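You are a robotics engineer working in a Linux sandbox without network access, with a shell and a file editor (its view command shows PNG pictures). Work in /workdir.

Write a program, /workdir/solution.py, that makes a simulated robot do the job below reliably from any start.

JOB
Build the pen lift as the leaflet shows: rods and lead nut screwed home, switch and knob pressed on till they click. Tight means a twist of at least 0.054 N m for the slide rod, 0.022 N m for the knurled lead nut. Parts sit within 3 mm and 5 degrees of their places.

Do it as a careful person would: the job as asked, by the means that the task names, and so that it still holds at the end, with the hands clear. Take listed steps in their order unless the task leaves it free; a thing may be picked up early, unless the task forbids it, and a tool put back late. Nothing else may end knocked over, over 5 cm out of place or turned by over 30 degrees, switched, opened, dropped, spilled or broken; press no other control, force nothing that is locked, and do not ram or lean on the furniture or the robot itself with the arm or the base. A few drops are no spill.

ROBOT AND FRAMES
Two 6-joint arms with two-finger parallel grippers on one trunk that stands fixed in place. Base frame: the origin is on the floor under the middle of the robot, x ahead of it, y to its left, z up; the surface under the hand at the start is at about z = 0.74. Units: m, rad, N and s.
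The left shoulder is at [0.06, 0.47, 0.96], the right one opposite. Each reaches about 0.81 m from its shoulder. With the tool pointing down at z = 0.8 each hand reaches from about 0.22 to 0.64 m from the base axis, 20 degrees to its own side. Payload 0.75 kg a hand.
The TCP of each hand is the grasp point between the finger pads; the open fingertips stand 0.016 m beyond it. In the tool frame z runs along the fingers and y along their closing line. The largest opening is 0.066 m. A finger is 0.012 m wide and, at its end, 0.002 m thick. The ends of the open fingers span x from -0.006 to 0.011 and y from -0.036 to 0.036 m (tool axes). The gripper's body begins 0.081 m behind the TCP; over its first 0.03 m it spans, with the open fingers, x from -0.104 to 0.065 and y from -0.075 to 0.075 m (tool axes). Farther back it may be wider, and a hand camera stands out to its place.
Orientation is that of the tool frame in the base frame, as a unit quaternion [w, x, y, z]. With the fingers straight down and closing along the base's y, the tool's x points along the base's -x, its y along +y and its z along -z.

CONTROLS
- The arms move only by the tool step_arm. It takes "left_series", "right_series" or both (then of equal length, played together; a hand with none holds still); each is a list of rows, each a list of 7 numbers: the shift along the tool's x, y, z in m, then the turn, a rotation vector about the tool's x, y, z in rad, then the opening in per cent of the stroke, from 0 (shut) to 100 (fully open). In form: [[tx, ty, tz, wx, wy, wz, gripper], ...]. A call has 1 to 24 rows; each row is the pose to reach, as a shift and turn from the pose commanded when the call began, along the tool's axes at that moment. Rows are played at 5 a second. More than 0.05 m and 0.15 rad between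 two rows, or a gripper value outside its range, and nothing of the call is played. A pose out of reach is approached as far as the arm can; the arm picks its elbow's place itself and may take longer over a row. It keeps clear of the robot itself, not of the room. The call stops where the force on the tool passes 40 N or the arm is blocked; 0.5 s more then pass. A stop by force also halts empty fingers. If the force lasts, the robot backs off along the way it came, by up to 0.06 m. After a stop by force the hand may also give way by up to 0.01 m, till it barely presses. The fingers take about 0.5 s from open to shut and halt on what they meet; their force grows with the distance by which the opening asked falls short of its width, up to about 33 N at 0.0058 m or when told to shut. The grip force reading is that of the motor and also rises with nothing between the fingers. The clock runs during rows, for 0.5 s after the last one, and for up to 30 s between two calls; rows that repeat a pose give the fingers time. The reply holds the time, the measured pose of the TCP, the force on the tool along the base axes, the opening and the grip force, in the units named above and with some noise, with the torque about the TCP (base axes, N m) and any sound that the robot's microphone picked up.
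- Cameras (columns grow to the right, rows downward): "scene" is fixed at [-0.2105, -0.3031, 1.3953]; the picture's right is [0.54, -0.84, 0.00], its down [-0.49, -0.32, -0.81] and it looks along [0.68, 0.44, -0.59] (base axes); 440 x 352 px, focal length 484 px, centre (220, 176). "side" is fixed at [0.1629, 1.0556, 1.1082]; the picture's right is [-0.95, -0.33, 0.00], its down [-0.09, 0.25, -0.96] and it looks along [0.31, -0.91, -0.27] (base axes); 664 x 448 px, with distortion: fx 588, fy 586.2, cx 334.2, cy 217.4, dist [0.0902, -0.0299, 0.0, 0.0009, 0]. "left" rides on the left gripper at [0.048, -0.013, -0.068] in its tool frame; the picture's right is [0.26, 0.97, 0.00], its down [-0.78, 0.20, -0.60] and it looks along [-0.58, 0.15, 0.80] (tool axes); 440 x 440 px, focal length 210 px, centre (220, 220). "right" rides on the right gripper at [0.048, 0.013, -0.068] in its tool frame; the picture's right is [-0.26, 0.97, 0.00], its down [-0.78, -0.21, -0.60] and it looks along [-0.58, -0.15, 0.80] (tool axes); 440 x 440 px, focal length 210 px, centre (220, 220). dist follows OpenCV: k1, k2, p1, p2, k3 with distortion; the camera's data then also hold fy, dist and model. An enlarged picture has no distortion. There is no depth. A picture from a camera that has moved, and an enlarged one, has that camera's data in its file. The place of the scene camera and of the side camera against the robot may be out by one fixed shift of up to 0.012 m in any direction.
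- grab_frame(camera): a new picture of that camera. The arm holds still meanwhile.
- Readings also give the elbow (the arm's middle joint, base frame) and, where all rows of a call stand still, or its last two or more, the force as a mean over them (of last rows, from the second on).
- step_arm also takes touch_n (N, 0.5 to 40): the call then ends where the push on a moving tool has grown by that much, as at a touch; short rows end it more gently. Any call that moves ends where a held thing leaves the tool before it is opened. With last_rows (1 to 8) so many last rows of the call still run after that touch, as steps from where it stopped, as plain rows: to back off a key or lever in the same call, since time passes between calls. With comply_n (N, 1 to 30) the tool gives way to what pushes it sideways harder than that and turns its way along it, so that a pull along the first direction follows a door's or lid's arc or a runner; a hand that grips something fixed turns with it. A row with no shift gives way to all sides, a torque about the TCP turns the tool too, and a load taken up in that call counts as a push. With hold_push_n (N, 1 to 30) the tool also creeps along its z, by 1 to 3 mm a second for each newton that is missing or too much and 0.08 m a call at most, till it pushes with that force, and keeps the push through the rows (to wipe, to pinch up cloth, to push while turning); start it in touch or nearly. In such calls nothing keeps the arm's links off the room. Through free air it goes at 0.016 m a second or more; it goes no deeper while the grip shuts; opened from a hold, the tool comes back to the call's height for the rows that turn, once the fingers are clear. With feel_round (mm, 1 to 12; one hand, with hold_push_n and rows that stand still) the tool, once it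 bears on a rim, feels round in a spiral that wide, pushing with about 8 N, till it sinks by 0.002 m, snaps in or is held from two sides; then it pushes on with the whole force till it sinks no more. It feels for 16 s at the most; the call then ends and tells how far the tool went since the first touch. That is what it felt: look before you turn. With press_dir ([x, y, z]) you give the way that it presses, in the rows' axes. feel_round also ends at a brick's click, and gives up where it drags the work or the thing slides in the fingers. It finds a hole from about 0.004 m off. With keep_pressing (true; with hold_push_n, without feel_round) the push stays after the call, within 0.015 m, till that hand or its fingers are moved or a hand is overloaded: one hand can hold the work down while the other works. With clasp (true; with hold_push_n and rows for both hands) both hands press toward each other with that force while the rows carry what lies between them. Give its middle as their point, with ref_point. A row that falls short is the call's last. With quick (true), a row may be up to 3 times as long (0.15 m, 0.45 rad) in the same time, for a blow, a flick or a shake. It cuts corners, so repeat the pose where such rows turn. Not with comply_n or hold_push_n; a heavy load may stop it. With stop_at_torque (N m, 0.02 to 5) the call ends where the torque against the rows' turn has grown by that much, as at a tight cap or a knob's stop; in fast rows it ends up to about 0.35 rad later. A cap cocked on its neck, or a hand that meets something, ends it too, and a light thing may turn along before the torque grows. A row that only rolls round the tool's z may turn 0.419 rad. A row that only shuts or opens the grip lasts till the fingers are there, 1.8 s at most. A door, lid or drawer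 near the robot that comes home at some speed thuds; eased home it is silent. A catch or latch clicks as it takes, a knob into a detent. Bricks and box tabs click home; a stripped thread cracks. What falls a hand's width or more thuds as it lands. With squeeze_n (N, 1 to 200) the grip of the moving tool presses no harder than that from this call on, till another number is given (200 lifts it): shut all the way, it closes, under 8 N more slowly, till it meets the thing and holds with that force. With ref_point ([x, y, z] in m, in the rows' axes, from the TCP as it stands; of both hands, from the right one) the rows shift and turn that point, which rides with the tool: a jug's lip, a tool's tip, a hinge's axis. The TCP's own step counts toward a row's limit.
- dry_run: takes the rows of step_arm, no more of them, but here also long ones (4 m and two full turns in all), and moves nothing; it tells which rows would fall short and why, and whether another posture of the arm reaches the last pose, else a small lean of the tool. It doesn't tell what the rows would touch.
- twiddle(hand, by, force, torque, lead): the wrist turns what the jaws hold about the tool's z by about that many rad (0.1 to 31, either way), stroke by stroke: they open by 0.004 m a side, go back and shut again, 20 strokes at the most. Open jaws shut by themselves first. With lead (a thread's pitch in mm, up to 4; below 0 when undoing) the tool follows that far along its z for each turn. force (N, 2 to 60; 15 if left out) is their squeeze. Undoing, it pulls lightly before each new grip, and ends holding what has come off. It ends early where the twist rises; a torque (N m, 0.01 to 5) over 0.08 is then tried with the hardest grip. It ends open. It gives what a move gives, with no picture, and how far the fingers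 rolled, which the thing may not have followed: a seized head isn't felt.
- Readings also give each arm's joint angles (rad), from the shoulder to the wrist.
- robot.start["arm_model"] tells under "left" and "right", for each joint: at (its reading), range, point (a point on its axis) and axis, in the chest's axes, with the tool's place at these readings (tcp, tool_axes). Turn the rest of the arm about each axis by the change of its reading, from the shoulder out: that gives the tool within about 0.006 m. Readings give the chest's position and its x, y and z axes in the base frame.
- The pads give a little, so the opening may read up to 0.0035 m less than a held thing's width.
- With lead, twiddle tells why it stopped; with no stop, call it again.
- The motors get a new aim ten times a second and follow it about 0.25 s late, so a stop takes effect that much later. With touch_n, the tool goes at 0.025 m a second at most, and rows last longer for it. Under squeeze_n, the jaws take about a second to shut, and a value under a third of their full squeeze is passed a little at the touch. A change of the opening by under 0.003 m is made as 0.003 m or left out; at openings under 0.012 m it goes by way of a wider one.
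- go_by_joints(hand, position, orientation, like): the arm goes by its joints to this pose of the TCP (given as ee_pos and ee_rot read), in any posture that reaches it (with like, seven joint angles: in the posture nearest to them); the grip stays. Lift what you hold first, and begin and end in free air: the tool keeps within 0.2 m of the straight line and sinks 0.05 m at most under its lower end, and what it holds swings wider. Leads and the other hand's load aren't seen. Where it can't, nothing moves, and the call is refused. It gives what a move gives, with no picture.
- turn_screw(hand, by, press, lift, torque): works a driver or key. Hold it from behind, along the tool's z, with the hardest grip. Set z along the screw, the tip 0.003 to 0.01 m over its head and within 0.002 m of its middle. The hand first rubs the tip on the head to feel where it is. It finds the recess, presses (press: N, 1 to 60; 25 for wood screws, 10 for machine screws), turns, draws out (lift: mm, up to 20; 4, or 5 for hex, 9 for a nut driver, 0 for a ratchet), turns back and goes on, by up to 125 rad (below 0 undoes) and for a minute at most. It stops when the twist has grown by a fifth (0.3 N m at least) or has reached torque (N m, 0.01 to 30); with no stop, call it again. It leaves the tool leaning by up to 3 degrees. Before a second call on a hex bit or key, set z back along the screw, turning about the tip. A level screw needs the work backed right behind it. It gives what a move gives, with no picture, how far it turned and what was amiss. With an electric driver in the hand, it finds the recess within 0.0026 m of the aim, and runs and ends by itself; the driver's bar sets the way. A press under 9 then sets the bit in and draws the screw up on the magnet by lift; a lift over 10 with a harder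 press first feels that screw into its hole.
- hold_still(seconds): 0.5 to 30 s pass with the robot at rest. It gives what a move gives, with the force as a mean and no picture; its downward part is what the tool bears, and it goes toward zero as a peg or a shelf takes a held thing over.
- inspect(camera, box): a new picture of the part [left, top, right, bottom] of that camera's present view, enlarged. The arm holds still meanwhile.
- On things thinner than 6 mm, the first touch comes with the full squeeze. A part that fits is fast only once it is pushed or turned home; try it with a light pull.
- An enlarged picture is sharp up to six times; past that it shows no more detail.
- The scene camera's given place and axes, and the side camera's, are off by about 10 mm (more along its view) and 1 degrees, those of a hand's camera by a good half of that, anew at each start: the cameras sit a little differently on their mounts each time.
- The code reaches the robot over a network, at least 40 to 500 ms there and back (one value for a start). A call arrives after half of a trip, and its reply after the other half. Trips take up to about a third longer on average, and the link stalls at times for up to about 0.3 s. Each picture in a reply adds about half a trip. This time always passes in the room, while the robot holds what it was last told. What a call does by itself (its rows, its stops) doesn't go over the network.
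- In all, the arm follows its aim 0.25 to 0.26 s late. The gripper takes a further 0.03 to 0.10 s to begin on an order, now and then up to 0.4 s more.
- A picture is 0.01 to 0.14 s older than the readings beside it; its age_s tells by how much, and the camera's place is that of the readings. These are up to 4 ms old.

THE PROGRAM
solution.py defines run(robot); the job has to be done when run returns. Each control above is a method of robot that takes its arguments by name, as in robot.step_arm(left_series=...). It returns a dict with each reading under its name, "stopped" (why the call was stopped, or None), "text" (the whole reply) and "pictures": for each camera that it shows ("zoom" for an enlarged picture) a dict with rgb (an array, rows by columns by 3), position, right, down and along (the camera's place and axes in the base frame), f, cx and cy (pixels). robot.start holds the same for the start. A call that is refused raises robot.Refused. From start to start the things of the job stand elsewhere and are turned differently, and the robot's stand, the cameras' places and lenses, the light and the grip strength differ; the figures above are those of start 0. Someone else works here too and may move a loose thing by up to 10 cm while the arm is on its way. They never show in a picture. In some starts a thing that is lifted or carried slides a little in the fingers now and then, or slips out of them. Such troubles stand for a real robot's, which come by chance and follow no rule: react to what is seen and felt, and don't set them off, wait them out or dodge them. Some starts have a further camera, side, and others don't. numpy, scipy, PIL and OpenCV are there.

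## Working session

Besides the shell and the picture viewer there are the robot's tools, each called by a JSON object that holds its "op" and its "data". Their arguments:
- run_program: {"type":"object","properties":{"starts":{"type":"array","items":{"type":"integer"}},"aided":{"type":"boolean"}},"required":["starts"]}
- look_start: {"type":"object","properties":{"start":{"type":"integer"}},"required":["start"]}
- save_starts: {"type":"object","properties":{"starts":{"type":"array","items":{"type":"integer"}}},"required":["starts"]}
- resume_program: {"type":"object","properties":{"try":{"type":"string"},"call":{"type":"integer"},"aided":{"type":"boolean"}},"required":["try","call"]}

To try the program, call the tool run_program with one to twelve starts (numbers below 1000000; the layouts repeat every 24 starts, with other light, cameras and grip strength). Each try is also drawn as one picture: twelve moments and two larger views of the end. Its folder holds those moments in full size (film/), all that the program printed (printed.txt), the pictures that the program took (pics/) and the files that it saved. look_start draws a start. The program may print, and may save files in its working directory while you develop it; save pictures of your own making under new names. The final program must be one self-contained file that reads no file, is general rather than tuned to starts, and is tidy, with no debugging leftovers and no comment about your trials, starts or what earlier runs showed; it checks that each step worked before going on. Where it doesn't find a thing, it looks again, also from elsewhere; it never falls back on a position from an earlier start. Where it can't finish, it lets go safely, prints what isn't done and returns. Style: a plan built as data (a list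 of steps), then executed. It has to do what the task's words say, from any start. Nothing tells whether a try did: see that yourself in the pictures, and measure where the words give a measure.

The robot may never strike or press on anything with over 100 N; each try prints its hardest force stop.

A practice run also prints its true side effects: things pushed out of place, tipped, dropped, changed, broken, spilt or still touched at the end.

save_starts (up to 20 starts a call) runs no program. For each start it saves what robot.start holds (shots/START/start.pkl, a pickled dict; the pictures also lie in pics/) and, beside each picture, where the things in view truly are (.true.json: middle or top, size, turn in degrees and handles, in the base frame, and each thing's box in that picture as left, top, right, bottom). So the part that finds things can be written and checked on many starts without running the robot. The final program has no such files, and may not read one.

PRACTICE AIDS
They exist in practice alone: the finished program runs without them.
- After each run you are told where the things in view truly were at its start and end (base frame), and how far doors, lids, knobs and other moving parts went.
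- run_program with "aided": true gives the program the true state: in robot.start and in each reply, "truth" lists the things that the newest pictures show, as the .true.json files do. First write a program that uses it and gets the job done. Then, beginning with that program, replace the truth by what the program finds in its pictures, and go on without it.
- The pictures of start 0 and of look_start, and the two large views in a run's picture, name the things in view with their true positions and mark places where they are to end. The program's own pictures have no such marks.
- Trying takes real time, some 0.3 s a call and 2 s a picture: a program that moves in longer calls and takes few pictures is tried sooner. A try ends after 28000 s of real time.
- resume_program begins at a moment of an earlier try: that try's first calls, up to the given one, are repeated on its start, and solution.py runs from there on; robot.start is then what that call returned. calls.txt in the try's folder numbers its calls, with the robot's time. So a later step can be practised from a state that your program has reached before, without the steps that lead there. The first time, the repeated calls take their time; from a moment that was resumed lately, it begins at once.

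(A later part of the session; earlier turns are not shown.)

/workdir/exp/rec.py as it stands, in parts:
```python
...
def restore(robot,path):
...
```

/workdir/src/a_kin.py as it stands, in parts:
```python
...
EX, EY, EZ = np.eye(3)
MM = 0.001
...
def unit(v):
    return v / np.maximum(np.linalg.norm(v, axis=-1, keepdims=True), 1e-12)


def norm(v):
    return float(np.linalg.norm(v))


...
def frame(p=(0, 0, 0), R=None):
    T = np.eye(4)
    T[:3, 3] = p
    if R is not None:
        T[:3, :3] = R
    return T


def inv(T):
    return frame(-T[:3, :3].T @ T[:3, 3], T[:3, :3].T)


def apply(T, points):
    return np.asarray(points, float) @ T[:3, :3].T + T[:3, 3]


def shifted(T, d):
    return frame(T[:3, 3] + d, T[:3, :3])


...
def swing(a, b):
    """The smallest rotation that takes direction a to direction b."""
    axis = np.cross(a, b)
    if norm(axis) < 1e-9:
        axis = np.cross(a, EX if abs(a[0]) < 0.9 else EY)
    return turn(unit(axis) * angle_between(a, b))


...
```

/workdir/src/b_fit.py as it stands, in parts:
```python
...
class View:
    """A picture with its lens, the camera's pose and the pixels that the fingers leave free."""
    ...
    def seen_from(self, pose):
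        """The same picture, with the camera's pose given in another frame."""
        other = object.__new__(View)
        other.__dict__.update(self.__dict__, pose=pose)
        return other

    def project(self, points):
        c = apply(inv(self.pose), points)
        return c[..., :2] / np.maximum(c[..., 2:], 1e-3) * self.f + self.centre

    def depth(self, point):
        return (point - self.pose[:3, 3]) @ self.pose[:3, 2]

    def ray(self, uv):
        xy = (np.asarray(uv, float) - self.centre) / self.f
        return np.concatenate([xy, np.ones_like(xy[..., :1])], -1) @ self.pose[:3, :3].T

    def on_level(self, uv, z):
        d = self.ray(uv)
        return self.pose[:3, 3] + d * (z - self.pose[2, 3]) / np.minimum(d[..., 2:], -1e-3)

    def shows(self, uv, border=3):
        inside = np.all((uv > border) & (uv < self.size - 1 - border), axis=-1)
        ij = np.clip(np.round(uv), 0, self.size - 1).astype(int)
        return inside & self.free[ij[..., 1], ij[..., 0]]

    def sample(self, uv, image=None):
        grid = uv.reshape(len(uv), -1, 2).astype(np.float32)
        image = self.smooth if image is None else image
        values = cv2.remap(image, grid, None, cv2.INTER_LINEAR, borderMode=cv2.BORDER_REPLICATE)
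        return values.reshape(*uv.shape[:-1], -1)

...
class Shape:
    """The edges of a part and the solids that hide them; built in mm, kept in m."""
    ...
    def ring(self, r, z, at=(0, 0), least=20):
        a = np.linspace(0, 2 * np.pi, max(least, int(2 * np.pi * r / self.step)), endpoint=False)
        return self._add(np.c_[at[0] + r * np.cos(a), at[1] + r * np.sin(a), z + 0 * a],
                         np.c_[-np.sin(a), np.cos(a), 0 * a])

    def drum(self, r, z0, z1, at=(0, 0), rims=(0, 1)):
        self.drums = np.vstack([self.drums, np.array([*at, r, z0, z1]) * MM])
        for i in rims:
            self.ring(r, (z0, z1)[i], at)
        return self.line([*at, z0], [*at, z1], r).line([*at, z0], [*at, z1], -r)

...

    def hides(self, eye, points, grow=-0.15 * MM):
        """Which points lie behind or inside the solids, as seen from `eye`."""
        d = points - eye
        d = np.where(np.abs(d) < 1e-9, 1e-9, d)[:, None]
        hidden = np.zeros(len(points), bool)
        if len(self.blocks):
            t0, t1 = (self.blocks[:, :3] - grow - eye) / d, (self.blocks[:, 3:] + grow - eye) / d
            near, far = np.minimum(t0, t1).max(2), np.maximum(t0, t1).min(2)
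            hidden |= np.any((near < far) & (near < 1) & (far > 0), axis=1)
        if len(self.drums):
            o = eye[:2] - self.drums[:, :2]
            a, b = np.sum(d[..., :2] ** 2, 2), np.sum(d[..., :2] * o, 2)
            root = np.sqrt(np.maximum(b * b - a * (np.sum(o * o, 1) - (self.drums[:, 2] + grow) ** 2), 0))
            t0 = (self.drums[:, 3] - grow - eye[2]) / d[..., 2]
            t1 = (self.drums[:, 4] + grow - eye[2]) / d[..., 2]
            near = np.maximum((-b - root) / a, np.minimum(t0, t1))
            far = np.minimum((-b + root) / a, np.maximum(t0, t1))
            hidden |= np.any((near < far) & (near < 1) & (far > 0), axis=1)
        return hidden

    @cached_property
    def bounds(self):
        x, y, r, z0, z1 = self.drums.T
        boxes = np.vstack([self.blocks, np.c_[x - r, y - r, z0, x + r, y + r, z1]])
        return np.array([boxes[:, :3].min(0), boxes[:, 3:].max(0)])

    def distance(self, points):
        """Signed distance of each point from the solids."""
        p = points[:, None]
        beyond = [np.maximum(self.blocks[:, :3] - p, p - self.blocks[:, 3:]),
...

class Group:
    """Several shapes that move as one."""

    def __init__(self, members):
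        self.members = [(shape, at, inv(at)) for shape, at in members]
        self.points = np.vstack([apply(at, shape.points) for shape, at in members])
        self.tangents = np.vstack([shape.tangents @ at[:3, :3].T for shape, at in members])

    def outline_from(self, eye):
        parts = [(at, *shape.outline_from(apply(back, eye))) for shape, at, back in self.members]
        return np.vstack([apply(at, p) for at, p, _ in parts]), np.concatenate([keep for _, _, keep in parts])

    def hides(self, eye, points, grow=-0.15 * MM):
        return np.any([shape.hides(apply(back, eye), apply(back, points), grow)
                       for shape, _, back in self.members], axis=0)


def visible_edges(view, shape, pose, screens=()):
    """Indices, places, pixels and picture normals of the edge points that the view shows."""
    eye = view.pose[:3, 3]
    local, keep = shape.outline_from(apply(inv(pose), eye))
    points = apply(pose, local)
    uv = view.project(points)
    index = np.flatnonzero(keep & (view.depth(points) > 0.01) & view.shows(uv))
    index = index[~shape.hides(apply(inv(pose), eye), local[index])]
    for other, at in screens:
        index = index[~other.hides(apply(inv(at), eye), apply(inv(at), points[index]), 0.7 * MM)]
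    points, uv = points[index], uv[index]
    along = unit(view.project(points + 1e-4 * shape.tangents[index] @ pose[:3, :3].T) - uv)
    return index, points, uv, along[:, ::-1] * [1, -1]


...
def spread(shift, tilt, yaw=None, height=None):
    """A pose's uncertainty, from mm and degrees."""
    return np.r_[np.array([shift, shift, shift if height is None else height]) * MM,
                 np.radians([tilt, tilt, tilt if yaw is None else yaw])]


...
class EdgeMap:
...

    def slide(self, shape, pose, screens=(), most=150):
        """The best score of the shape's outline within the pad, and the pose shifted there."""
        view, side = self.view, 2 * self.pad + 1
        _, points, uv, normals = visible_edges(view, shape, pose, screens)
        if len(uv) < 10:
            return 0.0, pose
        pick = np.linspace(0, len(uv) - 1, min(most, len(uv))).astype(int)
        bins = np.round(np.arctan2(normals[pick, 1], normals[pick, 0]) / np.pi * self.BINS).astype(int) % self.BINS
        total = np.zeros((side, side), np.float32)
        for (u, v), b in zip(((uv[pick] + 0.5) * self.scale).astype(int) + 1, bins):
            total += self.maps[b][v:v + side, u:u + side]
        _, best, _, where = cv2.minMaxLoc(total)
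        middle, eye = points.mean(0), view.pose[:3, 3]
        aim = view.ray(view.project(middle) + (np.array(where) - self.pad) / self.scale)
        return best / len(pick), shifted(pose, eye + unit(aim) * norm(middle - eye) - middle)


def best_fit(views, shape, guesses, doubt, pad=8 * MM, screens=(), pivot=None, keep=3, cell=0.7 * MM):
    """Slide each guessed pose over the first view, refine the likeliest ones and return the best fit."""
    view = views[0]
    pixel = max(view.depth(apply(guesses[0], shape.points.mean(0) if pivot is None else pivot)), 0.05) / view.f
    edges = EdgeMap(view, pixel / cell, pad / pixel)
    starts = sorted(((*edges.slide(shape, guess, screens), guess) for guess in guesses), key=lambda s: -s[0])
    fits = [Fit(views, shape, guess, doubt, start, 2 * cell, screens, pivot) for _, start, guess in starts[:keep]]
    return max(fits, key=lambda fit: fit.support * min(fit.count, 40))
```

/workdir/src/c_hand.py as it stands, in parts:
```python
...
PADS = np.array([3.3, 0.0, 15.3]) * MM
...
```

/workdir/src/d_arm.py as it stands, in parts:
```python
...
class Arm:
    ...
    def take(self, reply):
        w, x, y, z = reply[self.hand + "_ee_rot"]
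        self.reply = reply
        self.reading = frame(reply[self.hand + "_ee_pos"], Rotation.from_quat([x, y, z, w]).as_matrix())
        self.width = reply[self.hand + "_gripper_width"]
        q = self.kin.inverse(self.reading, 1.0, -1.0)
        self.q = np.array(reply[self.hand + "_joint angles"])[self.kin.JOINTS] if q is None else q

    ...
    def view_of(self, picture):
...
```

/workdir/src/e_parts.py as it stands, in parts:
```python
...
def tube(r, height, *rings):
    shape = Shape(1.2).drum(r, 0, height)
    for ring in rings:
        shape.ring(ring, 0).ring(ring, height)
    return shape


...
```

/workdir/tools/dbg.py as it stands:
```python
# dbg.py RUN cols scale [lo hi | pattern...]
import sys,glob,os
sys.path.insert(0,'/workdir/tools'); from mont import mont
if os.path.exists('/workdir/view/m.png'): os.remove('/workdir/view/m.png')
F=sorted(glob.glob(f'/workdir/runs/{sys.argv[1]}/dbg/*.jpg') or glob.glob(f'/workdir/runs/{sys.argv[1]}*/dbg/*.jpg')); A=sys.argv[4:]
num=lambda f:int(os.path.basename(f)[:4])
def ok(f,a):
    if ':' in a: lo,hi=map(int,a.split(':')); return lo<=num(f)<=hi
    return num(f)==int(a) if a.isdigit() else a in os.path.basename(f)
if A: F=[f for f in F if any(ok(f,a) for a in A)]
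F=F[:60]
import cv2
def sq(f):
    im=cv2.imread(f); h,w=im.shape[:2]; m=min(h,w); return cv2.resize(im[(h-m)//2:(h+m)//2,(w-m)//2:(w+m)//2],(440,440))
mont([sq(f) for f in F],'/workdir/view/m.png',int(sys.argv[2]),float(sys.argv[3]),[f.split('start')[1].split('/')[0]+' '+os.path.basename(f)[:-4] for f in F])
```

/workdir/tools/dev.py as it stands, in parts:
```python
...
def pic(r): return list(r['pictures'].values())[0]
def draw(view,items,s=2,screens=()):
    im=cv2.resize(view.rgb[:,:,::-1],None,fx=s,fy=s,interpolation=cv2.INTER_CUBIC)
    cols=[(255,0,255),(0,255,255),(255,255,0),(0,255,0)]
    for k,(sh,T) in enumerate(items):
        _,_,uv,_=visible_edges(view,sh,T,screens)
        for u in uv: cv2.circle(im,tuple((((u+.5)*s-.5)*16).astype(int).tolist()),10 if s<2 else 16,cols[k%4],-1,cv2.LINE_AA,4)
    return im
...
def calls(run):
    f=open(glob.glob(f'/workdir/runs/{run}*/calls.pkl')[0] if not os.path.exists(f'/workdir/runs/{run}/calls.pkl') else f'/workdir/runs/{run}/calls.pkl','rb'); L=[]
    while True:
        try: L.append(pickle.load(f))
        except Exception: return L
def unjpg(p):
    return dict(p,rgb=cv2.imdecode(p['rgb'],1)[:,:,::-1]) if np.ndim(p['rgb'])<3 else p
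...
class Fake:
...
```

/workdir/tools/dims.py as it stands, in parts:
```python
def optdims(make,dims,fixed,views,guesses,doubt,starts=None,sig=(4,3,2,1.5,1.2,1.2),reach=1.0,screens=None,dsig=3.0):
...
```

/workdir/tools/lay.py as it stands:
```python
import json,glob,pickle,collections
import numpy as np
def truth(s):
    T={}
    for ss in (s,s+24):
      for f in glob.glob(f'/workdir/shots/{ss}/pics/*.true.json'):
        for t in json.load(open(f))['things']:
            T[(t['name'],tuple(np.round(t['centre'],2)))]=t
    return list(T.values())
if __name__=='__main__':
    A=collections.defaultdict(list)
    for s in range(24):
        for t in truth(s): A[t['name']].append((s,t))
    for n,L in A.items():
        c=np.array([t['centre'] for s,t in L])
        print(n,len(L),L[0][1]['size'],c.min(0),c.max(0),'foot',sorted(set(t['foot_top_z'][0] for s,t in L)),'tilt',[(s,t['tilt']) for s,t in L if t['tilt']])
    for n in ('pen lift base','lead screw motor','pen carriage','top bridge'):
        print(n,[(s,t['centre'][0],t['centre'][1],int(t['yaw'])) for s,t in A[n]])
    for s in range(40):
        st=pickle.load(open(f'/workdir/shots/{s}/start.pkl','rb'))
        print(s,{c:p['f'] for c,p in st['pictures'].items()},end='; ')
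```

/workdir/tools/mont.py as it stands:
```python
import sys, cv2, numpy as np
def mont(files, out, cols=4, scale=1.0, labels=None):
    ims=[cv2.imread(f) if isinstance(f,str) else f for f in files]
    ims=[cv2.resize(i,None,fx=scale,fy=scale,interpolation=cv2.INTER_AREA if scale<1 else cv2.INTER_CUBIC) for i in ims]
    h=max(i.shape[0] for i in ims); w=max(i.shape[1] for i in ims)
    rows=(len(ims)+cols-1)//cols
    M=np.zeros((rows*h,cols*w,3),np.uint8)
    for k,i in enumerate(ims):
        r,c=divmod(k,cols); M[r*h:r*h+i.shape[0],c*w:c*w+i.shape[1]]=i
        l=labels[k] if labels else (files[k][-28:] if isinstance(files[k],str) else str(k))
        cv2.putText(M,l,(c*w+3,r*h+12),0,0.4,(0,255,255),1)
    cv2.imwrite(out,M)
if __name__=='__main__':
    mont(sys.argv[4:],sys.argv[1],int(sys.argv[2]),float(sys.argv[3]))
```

View /workdir/view/m.png

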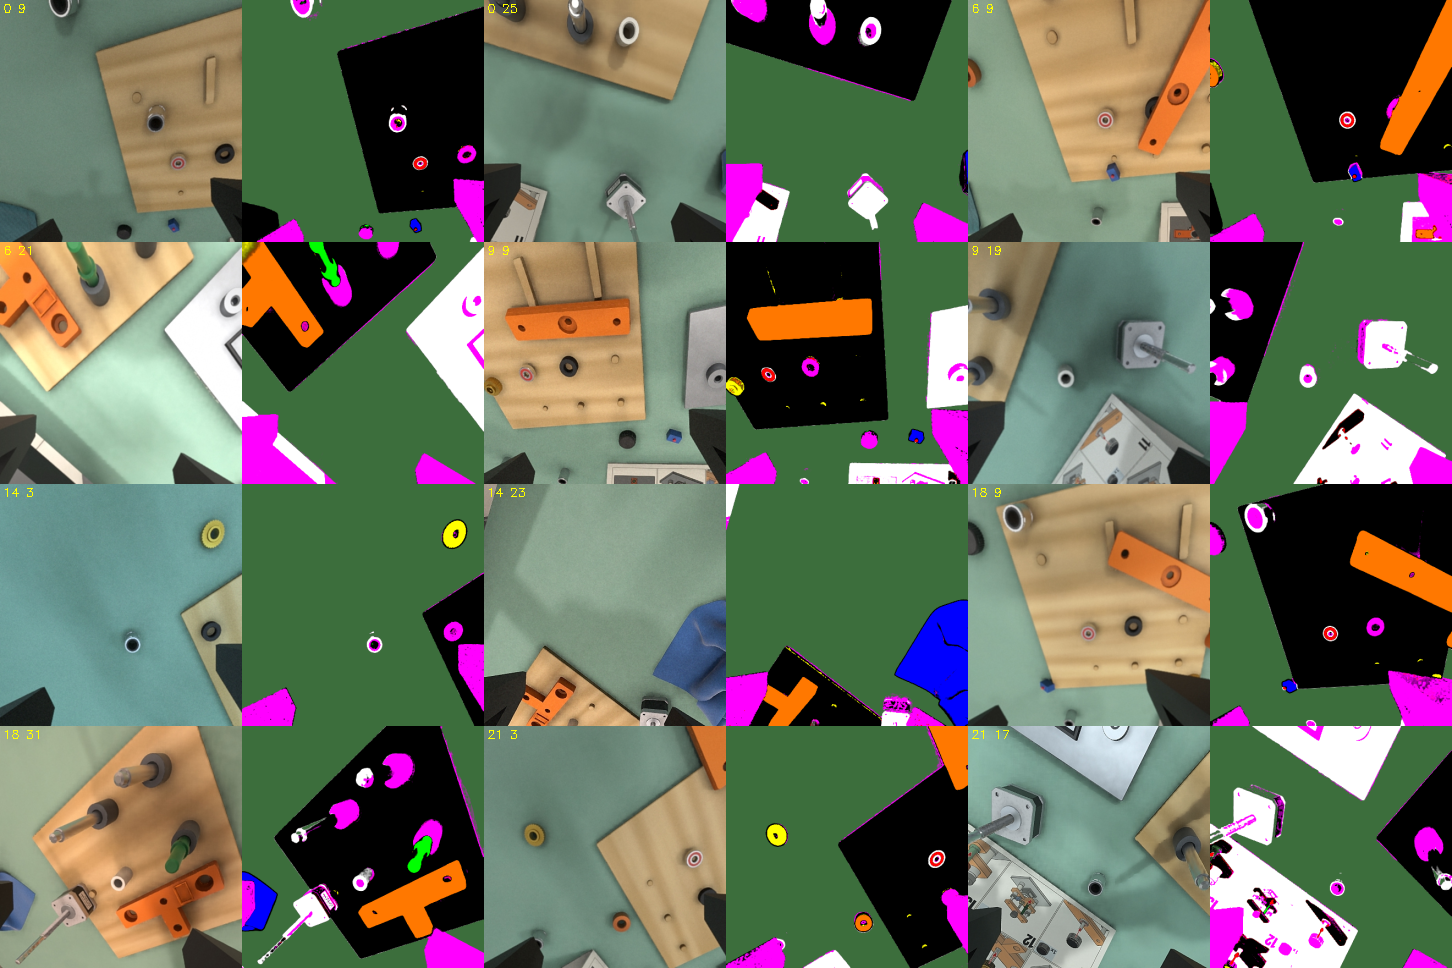

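```bash
cd /workdir; python3 - <<'EOF'
import re
p='src/b_fit.py'; s=open(p).read()
a=s.index('    def hides(self, eye, points, grow=-0.15 * MM):\n        """Which'); b=s.index('    @cached_property\n    def bounds')
s=s[:a]+'''    def first_hit(self, eye, points, grow=0.0):
        """The share of the way from `eye` to each point at which it meets a solid; infinite where it doesn't."""
        d = points - eye
        d = np.where(np.abs(d) < 1e-9, 1e-9, d).T
        first = np.full(len(points), np.inf)
        spans = []
        for block in self.blocks:
            t0, t1 = (block[:3] - grow - eye)[:, None] / d, (block[3:] + grow - eye)[:, None] / d
            spans.append((np.minimum(t0, t1).max(0), np.maximum(t0, t1).min(0)))
        for x, y, r, z0, z1 in self.drums:
            o = eye[:2] - (x, y)
            a, b = d[0] ** 2 + d[1] ** 2, o @ d[:2]
            root = np.sqrt(np.maximum(b * b - a * (o @ o - (r + grow) ** 2), 0))
            t0, t1 = (z0 - grow - eye[2]) / d[2], (z1 + grow - eye[2]) / d[2]
            spans.append((np.maximum((-b - root) / a, np.minimum(t0, t1)),
                          np.minimum((-b + root) / a, np.maximum(t0, t1))))
        for near, far in spans:
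            first = np.where((near < far) & (near < first) & (far > 0), near, first)
        return first

    def hides(self, eye, points, grow=-0.15 * MM):
        """Which points lie behind or inside the solids, as seen from `eye`."""
        return self.first_hit(eye, points, grow) < 1

'''+s[b:]
a=s.index('class Group:'); b=s.index('def visible_edges')
s=s[:a]+s[b:]
s=s.replace('''    def project(self, points):''','''    def towards(self, point, cell, half):
        """The view cut out round a point and turned to face it, with pixels as wide as `cell` there."""
        eye = self.pose[:3, 3]
        lens = {"f": norm(point - eye) / cell, "cx": half + 0.5, "cy": half + 0.5}
        pose = frame(eye, swing(self.pose[:3, 2], point - eye) @ self.pose[:3, :3])
        pixels = np.indices((2 * half + 1,) * 2).T
        uv = self.project(eye + np.dstack([(pixels - half) / lens["f"], np.ones(pixels.shape[:2])]) @ pose[:3, :3].T)
        shrink = cell * self.f / self.depth(point)
        image = self.rgb if shrink < 1.5 else cv2.GaussianBlur(self.rgb, (0, 0), shrink / 3)
        return View({"rgb": self.sample(uv, image), **lens}, pose, self.shows(uv, 1))

    def project(self, points):''')
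a=s.index('    def slide(self'); b=s.index('def best_fit')
s=s[:a]+'''    def scores(self, uv, normals, most=150):
        """How well these edge points are borne out, for each shift within the pad."""
        side = 2 * self.pad + 1
        pick = np.linspace(0, len(uv) - 1, min(most, len(uv))).astype(int)
        bins = np.round(np.arctan2(normals[pick, 1], normals[pick, 0]) / np.pi * self.BINS).astype(int) % self.BINS
        total = np.zeros((side, side), np.float32)
        for (u, v), b in zip((((uv[pick] + 0.5) * self.scale).astype(int) + 1).tolist(), bins.tolist()):
            total += self.maps[b][v:v + side, u:u + side]
        return total / max(len(pick), 10)

    def slide(self, shape, pose, screens=()):
        """The best score of the shape's outline within the pad, and the pose shifted there."""
        view = self.view
        _, points, uv, normals = visible_edges(view, shape, pose, screens)
        if len(uv) < 10:
            return 0.0, pose
        _, best, _, where = cv2.minMaxLoc(self.scores(uv, normals))
        middle, eye = points.mean(0), view.pose[:3, 3]
        aim = view.ray(view.project(middle) + (np.array(where) - self.pad) / self.scale)
        return best, shifted(pose, eye + unit(aim) * norm(middle - eye) - middle)


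'''+s[b:]
open(p,'w').write(s)
EOF
python3 tools/dbg.py 025_start0 6 0.5 held hover; cp view/m.png view/m1.png;  python3 tools/dbg.py 024_start0 6 0.5 hover; grep -n "held\|hover" runs/025_start0/log.txt | cut -c1-110
```

```text
2:3 649s hover lead nut sup 0.48 n 181 [0.2 3.1 2.1] [-0.  -0.6  0. ]
4:11 662s held lead nut sup 0.52 n 141 [ 0.7 -0.1 -1.8] [-0.1 -0.5 -0. ]
7:16 672s held lead nut sup 0.56 n 141 [0. 0. 0.] [0.  0.1 0. ]
64:83 843s hover switch sup 0.73 n 150 [ 1.1 -1.1 -0.7] [ 0.5 -0.5  0.2]
66:88 851s held switch sup 0.65 n 86 [-0.9 -0.1 -0.6] [0.2 1.4 0.4]
68:90 856s held switch sup 0.66 n 86 [-0. -0.  0.] [-0.1 -0.1  0. ]
70:97 874s hover switch sup 0.72 n 150 [ 0.7 -0.3  0.8] [-1.1  0.5 -0.1]
72:105 888s held switch sup 0.70 n 91 [ 0.1  0.1 -0.6] [-0.4 -0.1  0.2]
75:109 893s held switch sup 0.68 n 91 [-0.1 -0.1  0.4] [0.5 0.1 0.1]
100:143 959s hover bumper sup 0.76 n 110 [0.9 1.8 1.1] [0.1 0.2 0. ]
109:151 973s held bumper sup 0.50 n 91 [-2.1  0.3  1.5] [ 0.5 -1.4 -0. ]
113:155 978s held bumper sup 0.44 n 92 [ 0.2 -0.1 -0.8] [1.9 2.3 0.1]
124:162 994s held bumper sup 0.46 n 91 [-0.1 -0.   0.3] [-0.4 -0.5  0. ]
135:169 1007s hover bumper sup 0.75 n 136 [0.9 1.6 0.9] [0.7 1.1 0. ]
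144:177 1020s held bumper sup 0.45 n 97 [-1.1  0.1  0.4] [ 1.  -0.7 -0. ]
148:181 1025s held bumper sup 0.46 n 98 [-0.   0.   0.1] [ 1.  -0.5 -0.1]
160:189 1044s held bumper sup 0.46 n 98 [ 0.   0.1 -0.1] [ 0.3 -0.  -0. ]
170:196 1058s hover bridge sup 0.45 n 192 [3.7 3.3 0.3] [-0.5  0.6  0.5]
176:201 1066s held bridge sup 0.89 n 152 [ 4.   0.  -7.8] [ 0.4  6.4 -0.2]
180:205 1072s held bridge sup 0.86 n 152 [ 0. -0.  0.] [ 0.2  0.  -0.1]
189:211 1087s held bridge sup 0.88 n 152 [ 0. -0. -0.] [ 0.2  0.  -0. ]
204:221 1107s hover red bearing sup 0.60 n 177 [ 1.3  2.1 -1.8] [-1.3  1.7  0. ]
211:227 1118s held red bearing sup 0.71 n 130 [ 0.1 -0.3 -0.9] [-0.2 -0.   0. ]
214:229 1122s held red bearing sup 0.68 n 130 [-0.3 -0.1  0.5] [ 0.4 -0.4 -0. ]
221:235 1139s hover red bearing sup 0.70 n 177 [-1.5 -2.2 -1.2] [ 0.9 -1.3 -0. ]
230:243 1153s held red bearing sup 0.73 n 134 [-0.7  0.4 -0.6] [ 0.  -1.8 -0. ]
235:248 1161s held red bearing sup 0.68 n 133 [ 0.7 -0.1 -1.2] [-0.3  2.7  0. ]
256:262 1189s hover knob sup 0.59 n 193 [-0.4 -1.1 -0.8] [0.1 1.  0. ]
265:270 1202s held knob sup 0.55 n 124 [-0.1 -0.2  0.4] [ 0.4 -0.3 -0. ]
268:272 1208s held knob sup 0.55 n 125 [ 0.1  0.  -0.1] [-0.3  0.4  0. ]
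275:278 1225s hover knob sup 0.59 n 190 [ 0.6 -0.1  1. ] [-0.6 -0.5  0. ]
282:284 1235s held knob sup 0.55 n 133 [ 0.3 -0.2 -2.9] [-0.5 -3.9 -0. ]
286:288 1241s held knob sup 0.59 n 132 [-0. -0.  0.] [ 0.2  0.1 -0. ]
335:325 1307s hover pen sup 0.76 n 89 [ 1.6  2.  -0.1] [-0.2 -0.1 -0. ]
341:330 1316s held pen sup 0.65 n 77 [-0.  -0.1 -0.3] [ 0.4 -0.2  0. ]
346:335 1325s held pen sup 0.55 n 73 [ 0.2 -0.1 -0.3] [-0.2 -0.2 -0. ]
```

View /workdir/view/m.png

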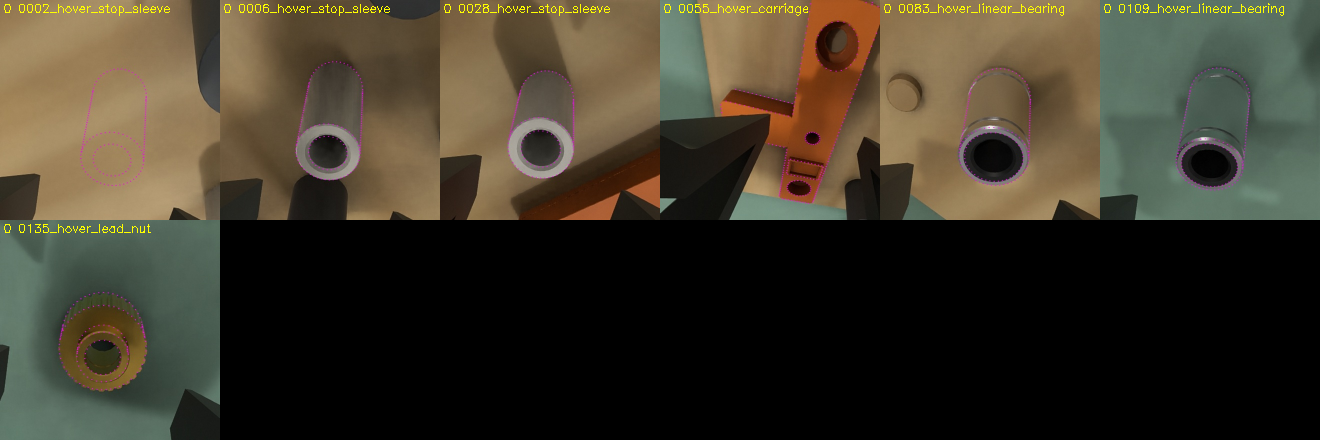

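View /workdir/view/m1.png

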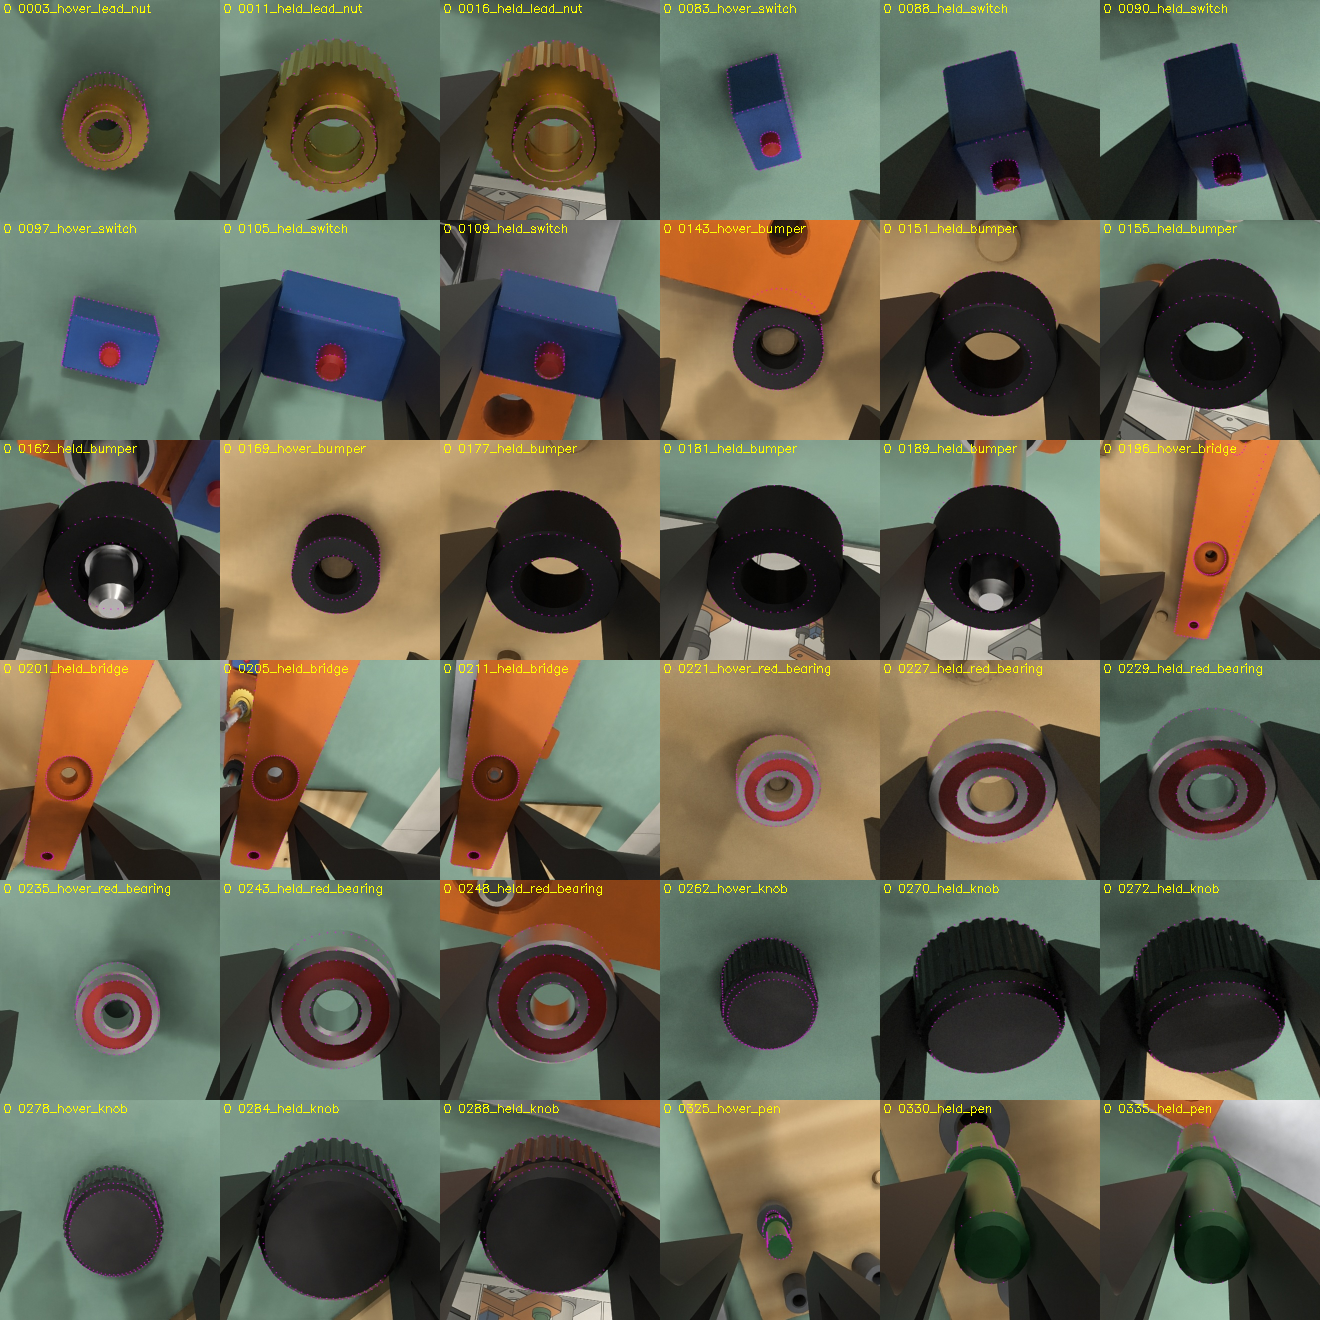

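```bash
cd /workdir; cat tools/dim2.py tools/dimhead.py; ls runs/025_start0 runs/024_start0
```

```text
exec(open('/workdir/tools/dimhead.py').read())
A,SV,P=surveyed(0); Z=P[0][2,3]
def CV(tag,h):
    out=[]
    for r in L:
        if r['tag']==tag:
            a=A[h]; p=pic(r); q=a.kin.inverse(campose(p)@inv(a.given_mount),1,-1)
            v=View(p,a.mount); v.free=free_of_fingers(v,0.066); v.pose=a.pose_at(q)@a.mount; out.append(v)
    return out
def tri(vs,uvs):
    M=np.zeros((3,3));b=np.zeros(3)
    for v,u in zip(vs,uvs):
        d=unit(v.ray(np.array(u)/0.8)); Q=np.eye(3)-np.outer(d,d); M+=Q; b+=Q@v.pose[:3,3]
    return np.linalg.solve(M,b)
exec(open('/workdir/tools/dev.py').read()); exec(open('/workdir/tools/dims.py').read())
D=pickle.load(open('runs/006_start0/log.pkl','rb')); L=D['log']
def V(tag,dark=True): return [View(pic(r),campose(pic(r)),darkfree(pic(r)) if dark else None) for r in L if r['tag']==tag]
D5=pickle.load(open('runs/005_start0/log.pkl','rb')); L5=[r for r in D5['log'] if r['tag']=='pic']
ims=[]
def go(make,d,fixed,vs,T,doubt=spread(20,3),show=(0,2),**k):
    st=[coarse(v,make(**d),T,**k) for v in vs]
    st=[Fit([v],make(**d),T,doubt,s,k.get('cell',.6)*3*MM).pose for v,s in zip(vs,st)]
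    d,P=optdims(make,d,fixed,vs,[T]*len(vs),doubt,st)
    for i in show: ims.append(draw(vs[i],[(make(**d),P[i])],1.5))
    return d,P
runs/024_start0:
calls.pkl
calls.txt
dbg
film
film.png
log.txt
pics
printed.txt
solution.py
state_4.pkl
state_5.pkl
state_6.pkl
state_7.pkl
state_8.pkl

runs/025_start0:
calls.pkl
calls.txt
dbg
film
film.png
log.txt
pics
printed.txt
solution.py
state_11.pkl
state_12.pkl
state_13.pkl
state_14.pkl
state_15.pkl
state_16.pkl
state_9.pkl
state_f16.pkl
state_f9.pkl
```

```bash
cd /workdir; cat tools/dims.py; cat >> tools/dev.py <<'EOF'
def replay_from(run,state):
    """views of a resumed run by call number, with the builder of a saved state"""
    B=restore(Fake(None),f'/workdir/runs/{state}.pkl'); A={a.hand:a for a in B.arms}; V={}
    for i,(n,t,kw,r) in enumerate(calls(run)):
        if n in('grab_frame','inspect'):
            if kw['camera'] in A: V[i]=A[kw['camera']].view_of(unjpg(pic(r))); V[i].width=A[kw['camera']].width
        elif 'left_ee_pos' in r:
            for a in A.values(): a.take(r)
    return B,V
EOF
cat > /tmp/a.py <<'EOF'
exec(open('/workdir/tools/dev.py').read())
B,V=replay_from('025_start0','024_start0/state_8')
B2,V2=replay_from('024_start0','023_start0/state_3')
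ims=[]
for v in (V[270],V[288],V[262],V[16],V2[109],V[335]):
    im=cv2.resize(v.rgb[:,:,::-1],(440,440)); ims.append((255*(im/255.)**0.5).astype(np.uint8))
mont(ims,'view/m.png',3,1.0); print(sorted(V2))
EOF
python3 /tmp/a.py; ls runs/024_start0/dbg | grep -i linear | tr '\n' ' '
```

```text
def optdims(make,dims,fixed,views,guesses,doubt,starts=None,sig=(4,3,2,1.5,1.2,1.2),reach=1.0,screens=None,dsig=3.0):
    dims=dict(dims); names=[k for k in dims if k not in fixed]
    poses=list(starts or guesses)
    screens=screens or [()]*len(views)
    for sg in sig:
        sh=make(**dims); alt=[make(**{**dims,k:dims[k]+1e-5}) for k in names]
        S=np.eye(len(names))/dsig**2; b=np.zeros(len(names)); sup=[]; back=[]
        for i,v in enumerate(views):
            f=Fit([v],sh,guesses[i],doubt,poses[i],reach*MM*sg/2,screens[i]); poses[i]=T=f.pose; sup.append(f.support)
            if f.count==0: continue
            idx,pts,uv,nr=visible_edges(v,sh,T,screens[i]); rows=edge_rows(v,pts,nr,f.pivot)
            eye=apply(inv(T),v.pose[:3,3])
            Jd=np.array([np.sum(rows[:,:3]*(apply(T,a.outline_from(eye)[0][idx])-pts),1)/1e-5 for a in alt]).T
            o,s=v.edges_across(uv,nr,int(2*sg+2)); w=s*np.exp(-.5*(o/sg)**2); j=np.arange(len(w)),w.argmax(1); w=w[j]; o=o[j]
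            off=np.r_[f.pivot-apply(guesses[i],sh.points.mean(0)),turn_vector(T[:3,:3]@guesses[i][:3,:3].T)]
            A=rows.T*w@rows+np.diag(1/doubt**2); B=rows.T*w@Jd; gp=rows.T*w@o-off/doubt**2
            S+=Jd.T*w@Jd-B.T@np.linalg.solve(A,B); b+=Jd.T*w@o-B.T@np.linalg.solve(A,gp); back.append((i,A,B,gp,f.pivot))
        x=np.linalg.solve(S,b)
        for i,A,B,gp,pv in back: poses[i]=nudged(poses[i],np.linalg.solve(A,gp-B@x),pv)
        for k,d in zip(names,x): dims[k]+=d
    sd=np.sqrt(np.diag(np.linalg.inv(S)))
    print(' '.join('%s=%.2f(%.2f)'%(k,dims[k],s) for k,s in zip(names,sd)),'sup',np.array(sup))
    return dims,poses
def coarse(v,sh,T,pad=60,cell=0.6,yaws=(0,),scales=(1,)):
    z=v.depth(T[:3,3]); E=EdgeMap(v,z/v.f/(cell*MM),pad); eye=v.pose[:3,3]
    return max((E.slide(sh,frame(eye+(T[:3,3]-eye)*s,turn(EZ*np.radians(y))@T[:3,:3])) for y in yaws for s in scales),key=lambda a:a[0])[1]
def darkfree(p):
    m=(p['rgb'].max(2)<50).astype(np.uint8); m=cv2.morphologyEx(m,cv2.MORPH_OPEN,np.ones((7,7)))
    n,lab=cv2.connectedComponents(m); b=set(np.r_[lab[0],lab[-1],lab[:,0],lab[:,-1]])-{0}
    return cv2.dilate(np.isin(lab,list(b)).astype(np.uint8),np.ones((9,9)))==0
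[2, 3, 6, 12, 15, 16, 17, 24, 28, 36, 39, 40, 41, 52, 55, 60, 62, 63, 64, 80, 83, 90, 92, 93, 94, 102, 106, 109, 115, 118, 119, 120, 127, 131, 135, 141, 144, 145, 146, 154, 160, 166, 171, 177, 182, 188, 193, 199, 204, 210, 215, 220, 226, 231, 237, 242, 247, 253, 258, 263, 268]
0083_hover_linear_bearing.jpg 0090_held_linear_bearing.jpg 0094_held_linear_bearing.jpg 0102_held_linear_bearing.jpg 0106_placed_linear_bearing.jpg 0109_hover_linear_bearing.jpg 0115_held_linear_bearing.jpg 0120_held_linear_bearing.jpg 0127_held_linear_bearing.jpg 0131_placed_linear_bearing.jpg 
```

View /workdir/view/m.png

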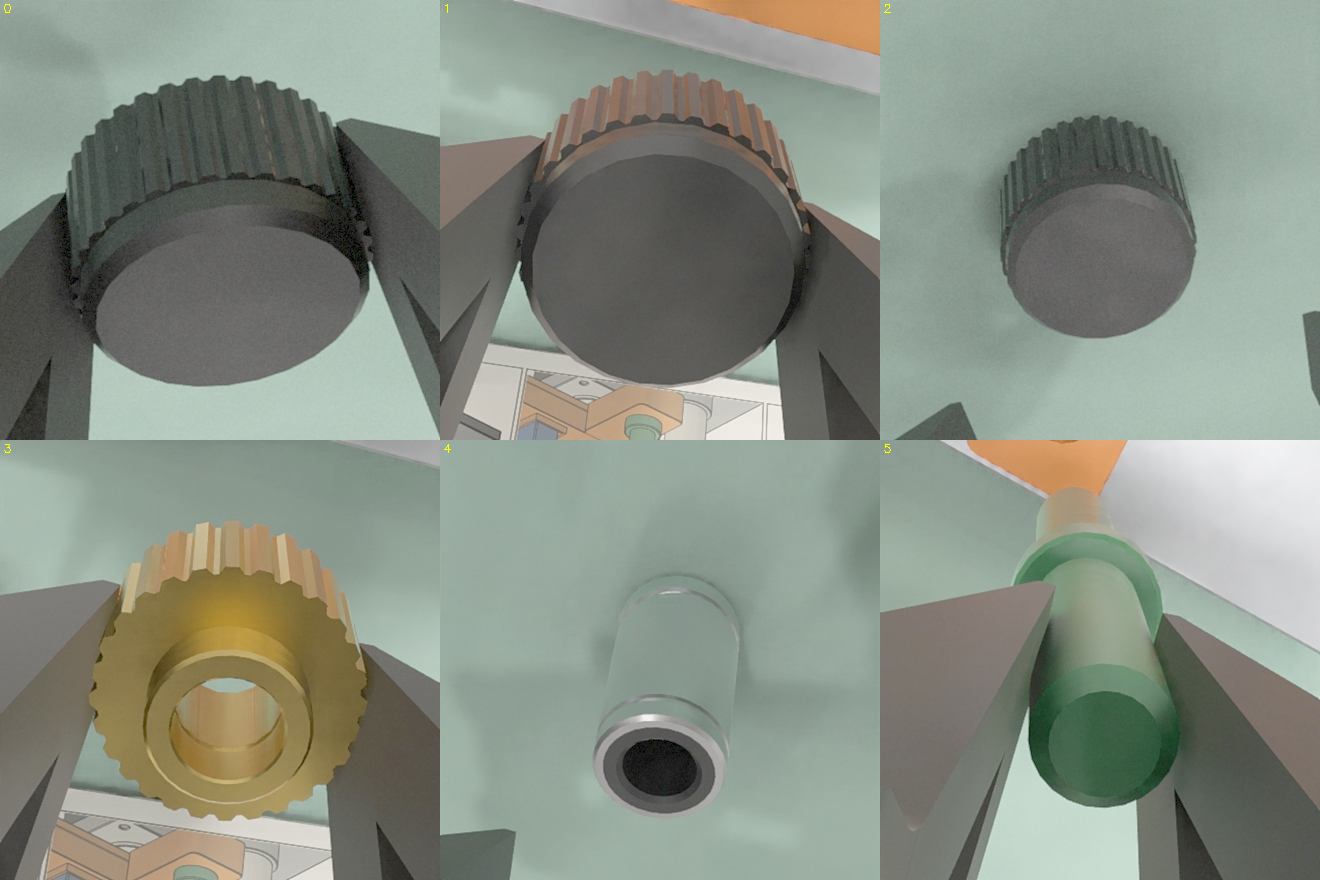

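```bash
cd /workdir; cat > /tmp/a.py <<'EOF'
exec(open('/workdir/tools/dev.py').read()); exec(open('/workdir/tools/dims.py').read())
B,V=replay_from('025_start0','024_start0/state_8')
B2,V2=replay_from('024_start0','023_start0/state_3')
ims=[]
def boost(v):
    v.rgb=(255*(v.rgb/255.)**0.55).astype(np.uint8); v.smooth=cv2.GaussianBlur(v.rgb.astype(np.float32),(0,0),1.0)*1.6; return v
def go(make,d,fixed,V,groups):
    vs=[];G=[];S=[];sh=make(**d); mid=sh.bounds.mean(0)
    for hov,z,helds in groups:
        v=boost(V[hov]); T=frame(v.on_level([220,220],B.bench.level+z*MM+mid[2])-mid)
        f=best_fit([v],sh,[T],spread(4,.5,.01,.5)); vs.append(v); G.append(frame([*f.pose[:2,3],T[2,3]])); S.append(f.pose)
        Rt=(v.pose@inv(v.arm.mount))[:3,:3]
        for h in helds:
            w=boost(V[h]).seen_from(frame(R=Rt)@V[h].arm.mount); T=frame(Rt@PADS-EZ*PZ)
            f=best_fit([w],sh,[shifted(T,EZ*k*MM) for k in (-2,0,2)],spread(2,3,.01),4*MM,cell=.5*MM)
            P=f.pose; y=(Rt.T@apply(P,EZ*PZ))[1]; ray=unit(apply(P,mid)-w.pose[:3,3]); print('y off',y/MM,'z',(P[2,3]-T[2,3])/MM)
            vs.append(w); G.append(P); S.append(P)
    d,P=optdims(make,d,fixed,vs,G,spread(3,2,.01,1.0),S,sig=(2,2,1.5,1.5,1.2,1.2),reach=.4)
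    print([(p[2,3]-g[2,3]).round(4) for p,g in zip(P,G)])
    for i in (0,-1): ims.append(draw(vs[i],[(make(**d),P[i])],1))
PZ=5
go(lambda r,h,r2,h2,r3,h3:Shape(1.2).drum(r,0,h).drum(r2,h,h2,rims=(1,)).ring(r3,h3),dict(r=13.5,h=13.1,r2=12.9,h2=15.8,r3=11.6,h3=17),[],V,[(262,0,[270]),(278,0,[284,288])])
go(lambda r,h,r2,h2,r3,r4,h3:Shape(1.2).drum(r,0,h).drum(r2,h,h2,rims=(0,)).ring(r3,h3).ring(r4,h3),dict(r=10.8,h=11,r2=6.5,h2=15.5,r3=6,r4=4.5,h3=16),['h2'],V,[(3,0,[11,16])])
PZ=4
go(lambda r,h,r2:tube(r,h,r2),dict(r=11,h=10,r2=5.45),[],V,[(143,9,[151,155]),(169,9,[177,181])])
PZ=18
go(lambda r,h,r2,r3,c,g:Shape(1.2).drum(r,c,h-c).ring(r2,h).ring(r3,h).ring(r,g).ring(r,h-g),dict(r=9.5,h=29,r2=8.9,r3=7.7,c=.6,g=3.5),['c'],V2,[(83,9,[90,94]),(109,0,[115,120])])
mont(ims,'view/m.png',4,0.75)
EOF
python3 /tmp/a.py
```

```text
y off -0.008264795788176061 z -1.9999999999997797
y off -0.0014961542892703678 z -1.9999999999997797
y off -0.0014961542892703678 z -1.9999999999997797
r=14.06(0.09) h=12.25(0.14) r2=13.23(0.08) h2=14.99(0.14) r3=12.06(0.08) h3=16.34(0.15) sup [0.61 0.   0.63 0.   0.  ]
[np.float64(-0.0015), np.float64(0.0), np.float64(0.0015), np.float64(0.0), np.float64(0.0)]
y off 0.010428462850620816 z -1.9999999999997797
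y off 0.010428462850620816 z -1.9999999999997797
r=11.18(0.10) h=11.71(0.40) r2=6.60(0.07) r3=6.37(3.00) r4=4.54(3.00) h3=15.35(3.00) sup [0.53 0.   0.  ]
[np.float64(0.0), np.float64(0.0), np.float64(0.0)]
y off -0.0021676235283235672 z -1.9999999999997797
y off -0.0021676235283235672 z -1.9999999999997797
y off 0.005322031591018334 z -1.9999999999997797
y off 0.005322031591018334 z -1.9999999999997797
r=11.20(0.07) h=9.44(0.11) r2=5.33(0.04) sup [0.63 0.   0.   0.73 0.   0.  ]
[np.float64(-0.0001), np.float64(0.0), np.float64(0.0), np.float64(0.0002), np.float64(0.0), np.float64(0.0)]
y off 0.0024849087943031936 z -1.9999999999988916
y off 0.0024849087943031936 z -1.9999999999988916
y off 0.003474089204960638 z -1.9999999999988916
y off 0.003474089204960638 z -1.9999999999988916
r=9.69(0.06) h=28.12(0.19) r2=9.20(0.06) r3=8.12(0.06) g=3.27(0.06) sup [0.45 0.   0.   0.47 0.   0.  ]
[np.float64(-0.0009), np.float64(0.0), np.float64(0.0), np.float64(0.0013), np.float64(0.0), np.float64(0.0)]
```

View /workdir/view/m.png

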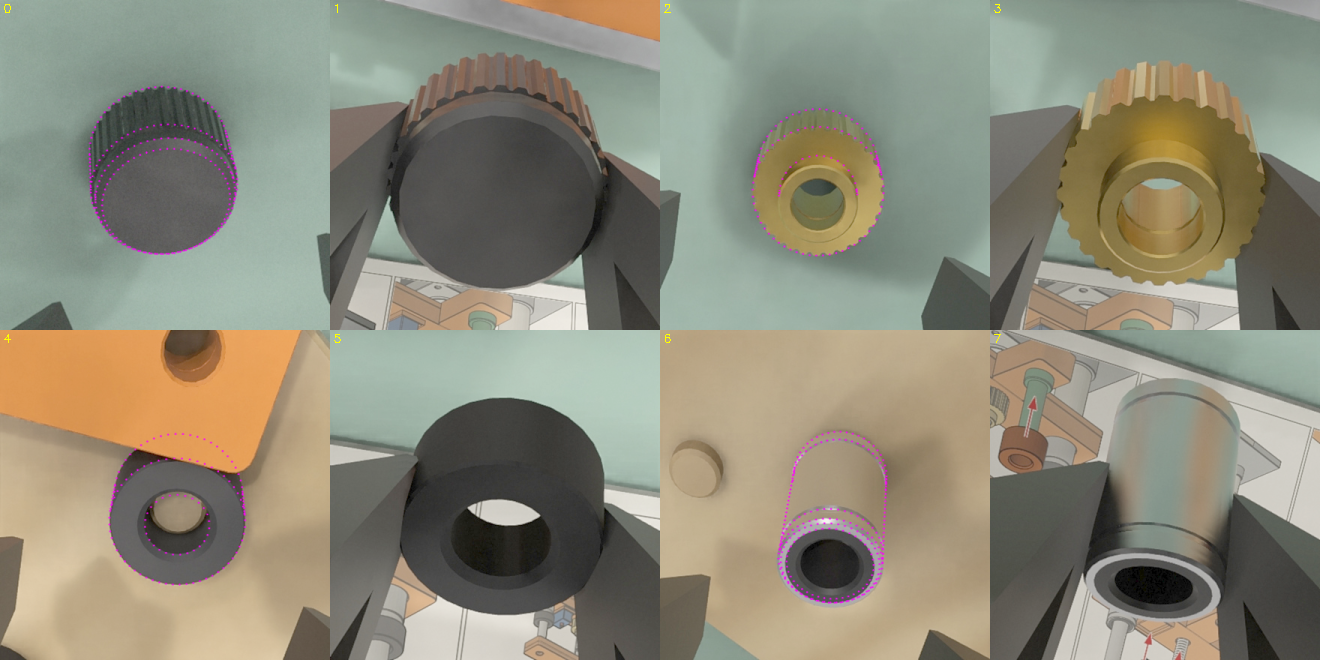

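```bash
cd /workdir; python3 - <<'EOF'
s=open('/tmp/a.py').read()
s=s.replace("EZ*PZ","EZ*PZ*MM").replace("B.bench.level+z*MM","B.bench.level+(z+2)*MM").replace("spread(3,2,.01,1.0)","spread(3,2,.01,3.0)")
s=s[:s.index("PZ=5")]+'''PZ=5
go(lambda r,h,r2,h2,r3,h3:Shape(1.2).drum(r,0,h).drum(r2,h,h2,rims=(1,)).ring(r3,h3),dict(r=13.75,h=12.5,r2=13,h2=15.5,r3=11.8,h3=16.7),['r2'],V,[(262,0,[270]),(278,0,[284,288])])
go(lambda r,h,r2,r3,r4,h3,r5:Shape(1.2).drum(r,0,h).drum(r2,h,h3-.4,rims=(0,)).ring(r3,h3).ring(r4,h3).ring(r5,0),dict(r=10.8,h=11.5,r2=6.5,r3=6.1,r4=4.5,h3=16,r5=4.3),['r2'],V,[(3,0,[11,16])])
PZ=4
go(lambda r,h,r2,c:Shape(1.2).drum(r,0,h).ring(r2,c).ring(r2,h),dict(r=11,h=10,r2=5.3,c=1),['r','c','r2'],V,[(169,9,[177,181])])
PZ=18
go(lambda r,h,r2,r3,c,g:Shape(1.2).drum(r,c,h-c).ring(r2,h).ring(r3,h).ring(r,g).ring(r,h-g),dict(r=9.5,h=29,r2=8.9,r3=7.9,c=.6,g=3.5),['c','r'],V2,[(83,9,[90,94]),(109,0,[115,120])])
mont(ims,'view/m.png',4,0.75)
'''
open('/tmp/a.py','w').write(s)
EOF
python3 /tmp/a.py | cut -c1-150
```

```text
y off -0.14401496350846346 z 0.8467347764535248
y off -0.07342338211834408 z 1.4544989716201022
y off -0.0798607411530748 z 1.3886108971281064
r=13.80(0.02) h=11.80(0.06) h2=14.56(0.06) r3=11.83(0.01) h3=15.78(0.06) sup [0.63 0.67 0.66 0.66 0.67]
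[np.float64(-0.0013), np.float64(0.0014), np.float64(0.002), np.float64(0.001), np.float64(0.001)]
y off -0.07789875760436668 z 1.551726207249384
y off -0.06265495087914158 z 1.47830930849965
r=11.05(0.03) h=11.06(0.17) r3=6.22(0.02) r4=4.52(0.02) h3=16.18(0.21) r5=4.30(3.00) sup [0.55 0.59 0.6 ]
[np.float64(-0.0003), np.float64(-0.0013), np.float64(-0.0012)]
y off 0.4109509753255674 z -3.530308373927881
y off 0.4106240453892667 z -4.229301987670398
h=9.45(0.06) sup [0.72 0.64 0.68]
[np.float64(-0.0002), np.float64(0.0005), np.float64(0.0012)]
y off 0.1799522174909101 z 1.4918981698763127
y off -0.03563272969043317 z 3.3658748589962677
y off 0.027459296797935198 z 2.1216016629256247
y off 0.03839978175432144 z 2.05360441331591
h=29.14(0.06) r2=9.06(0.01) r3=7.95(0.01) g=3.81(0.02) sup [0.55 0.47 0.64 0.52 0.69 0.7 ]
[np.float64(0.0001), np.float64(-0.0008), np.float64(-0.0006), np.float64(0.0009), np.float64(-0.0004), np.float64(-0.0004)]
```

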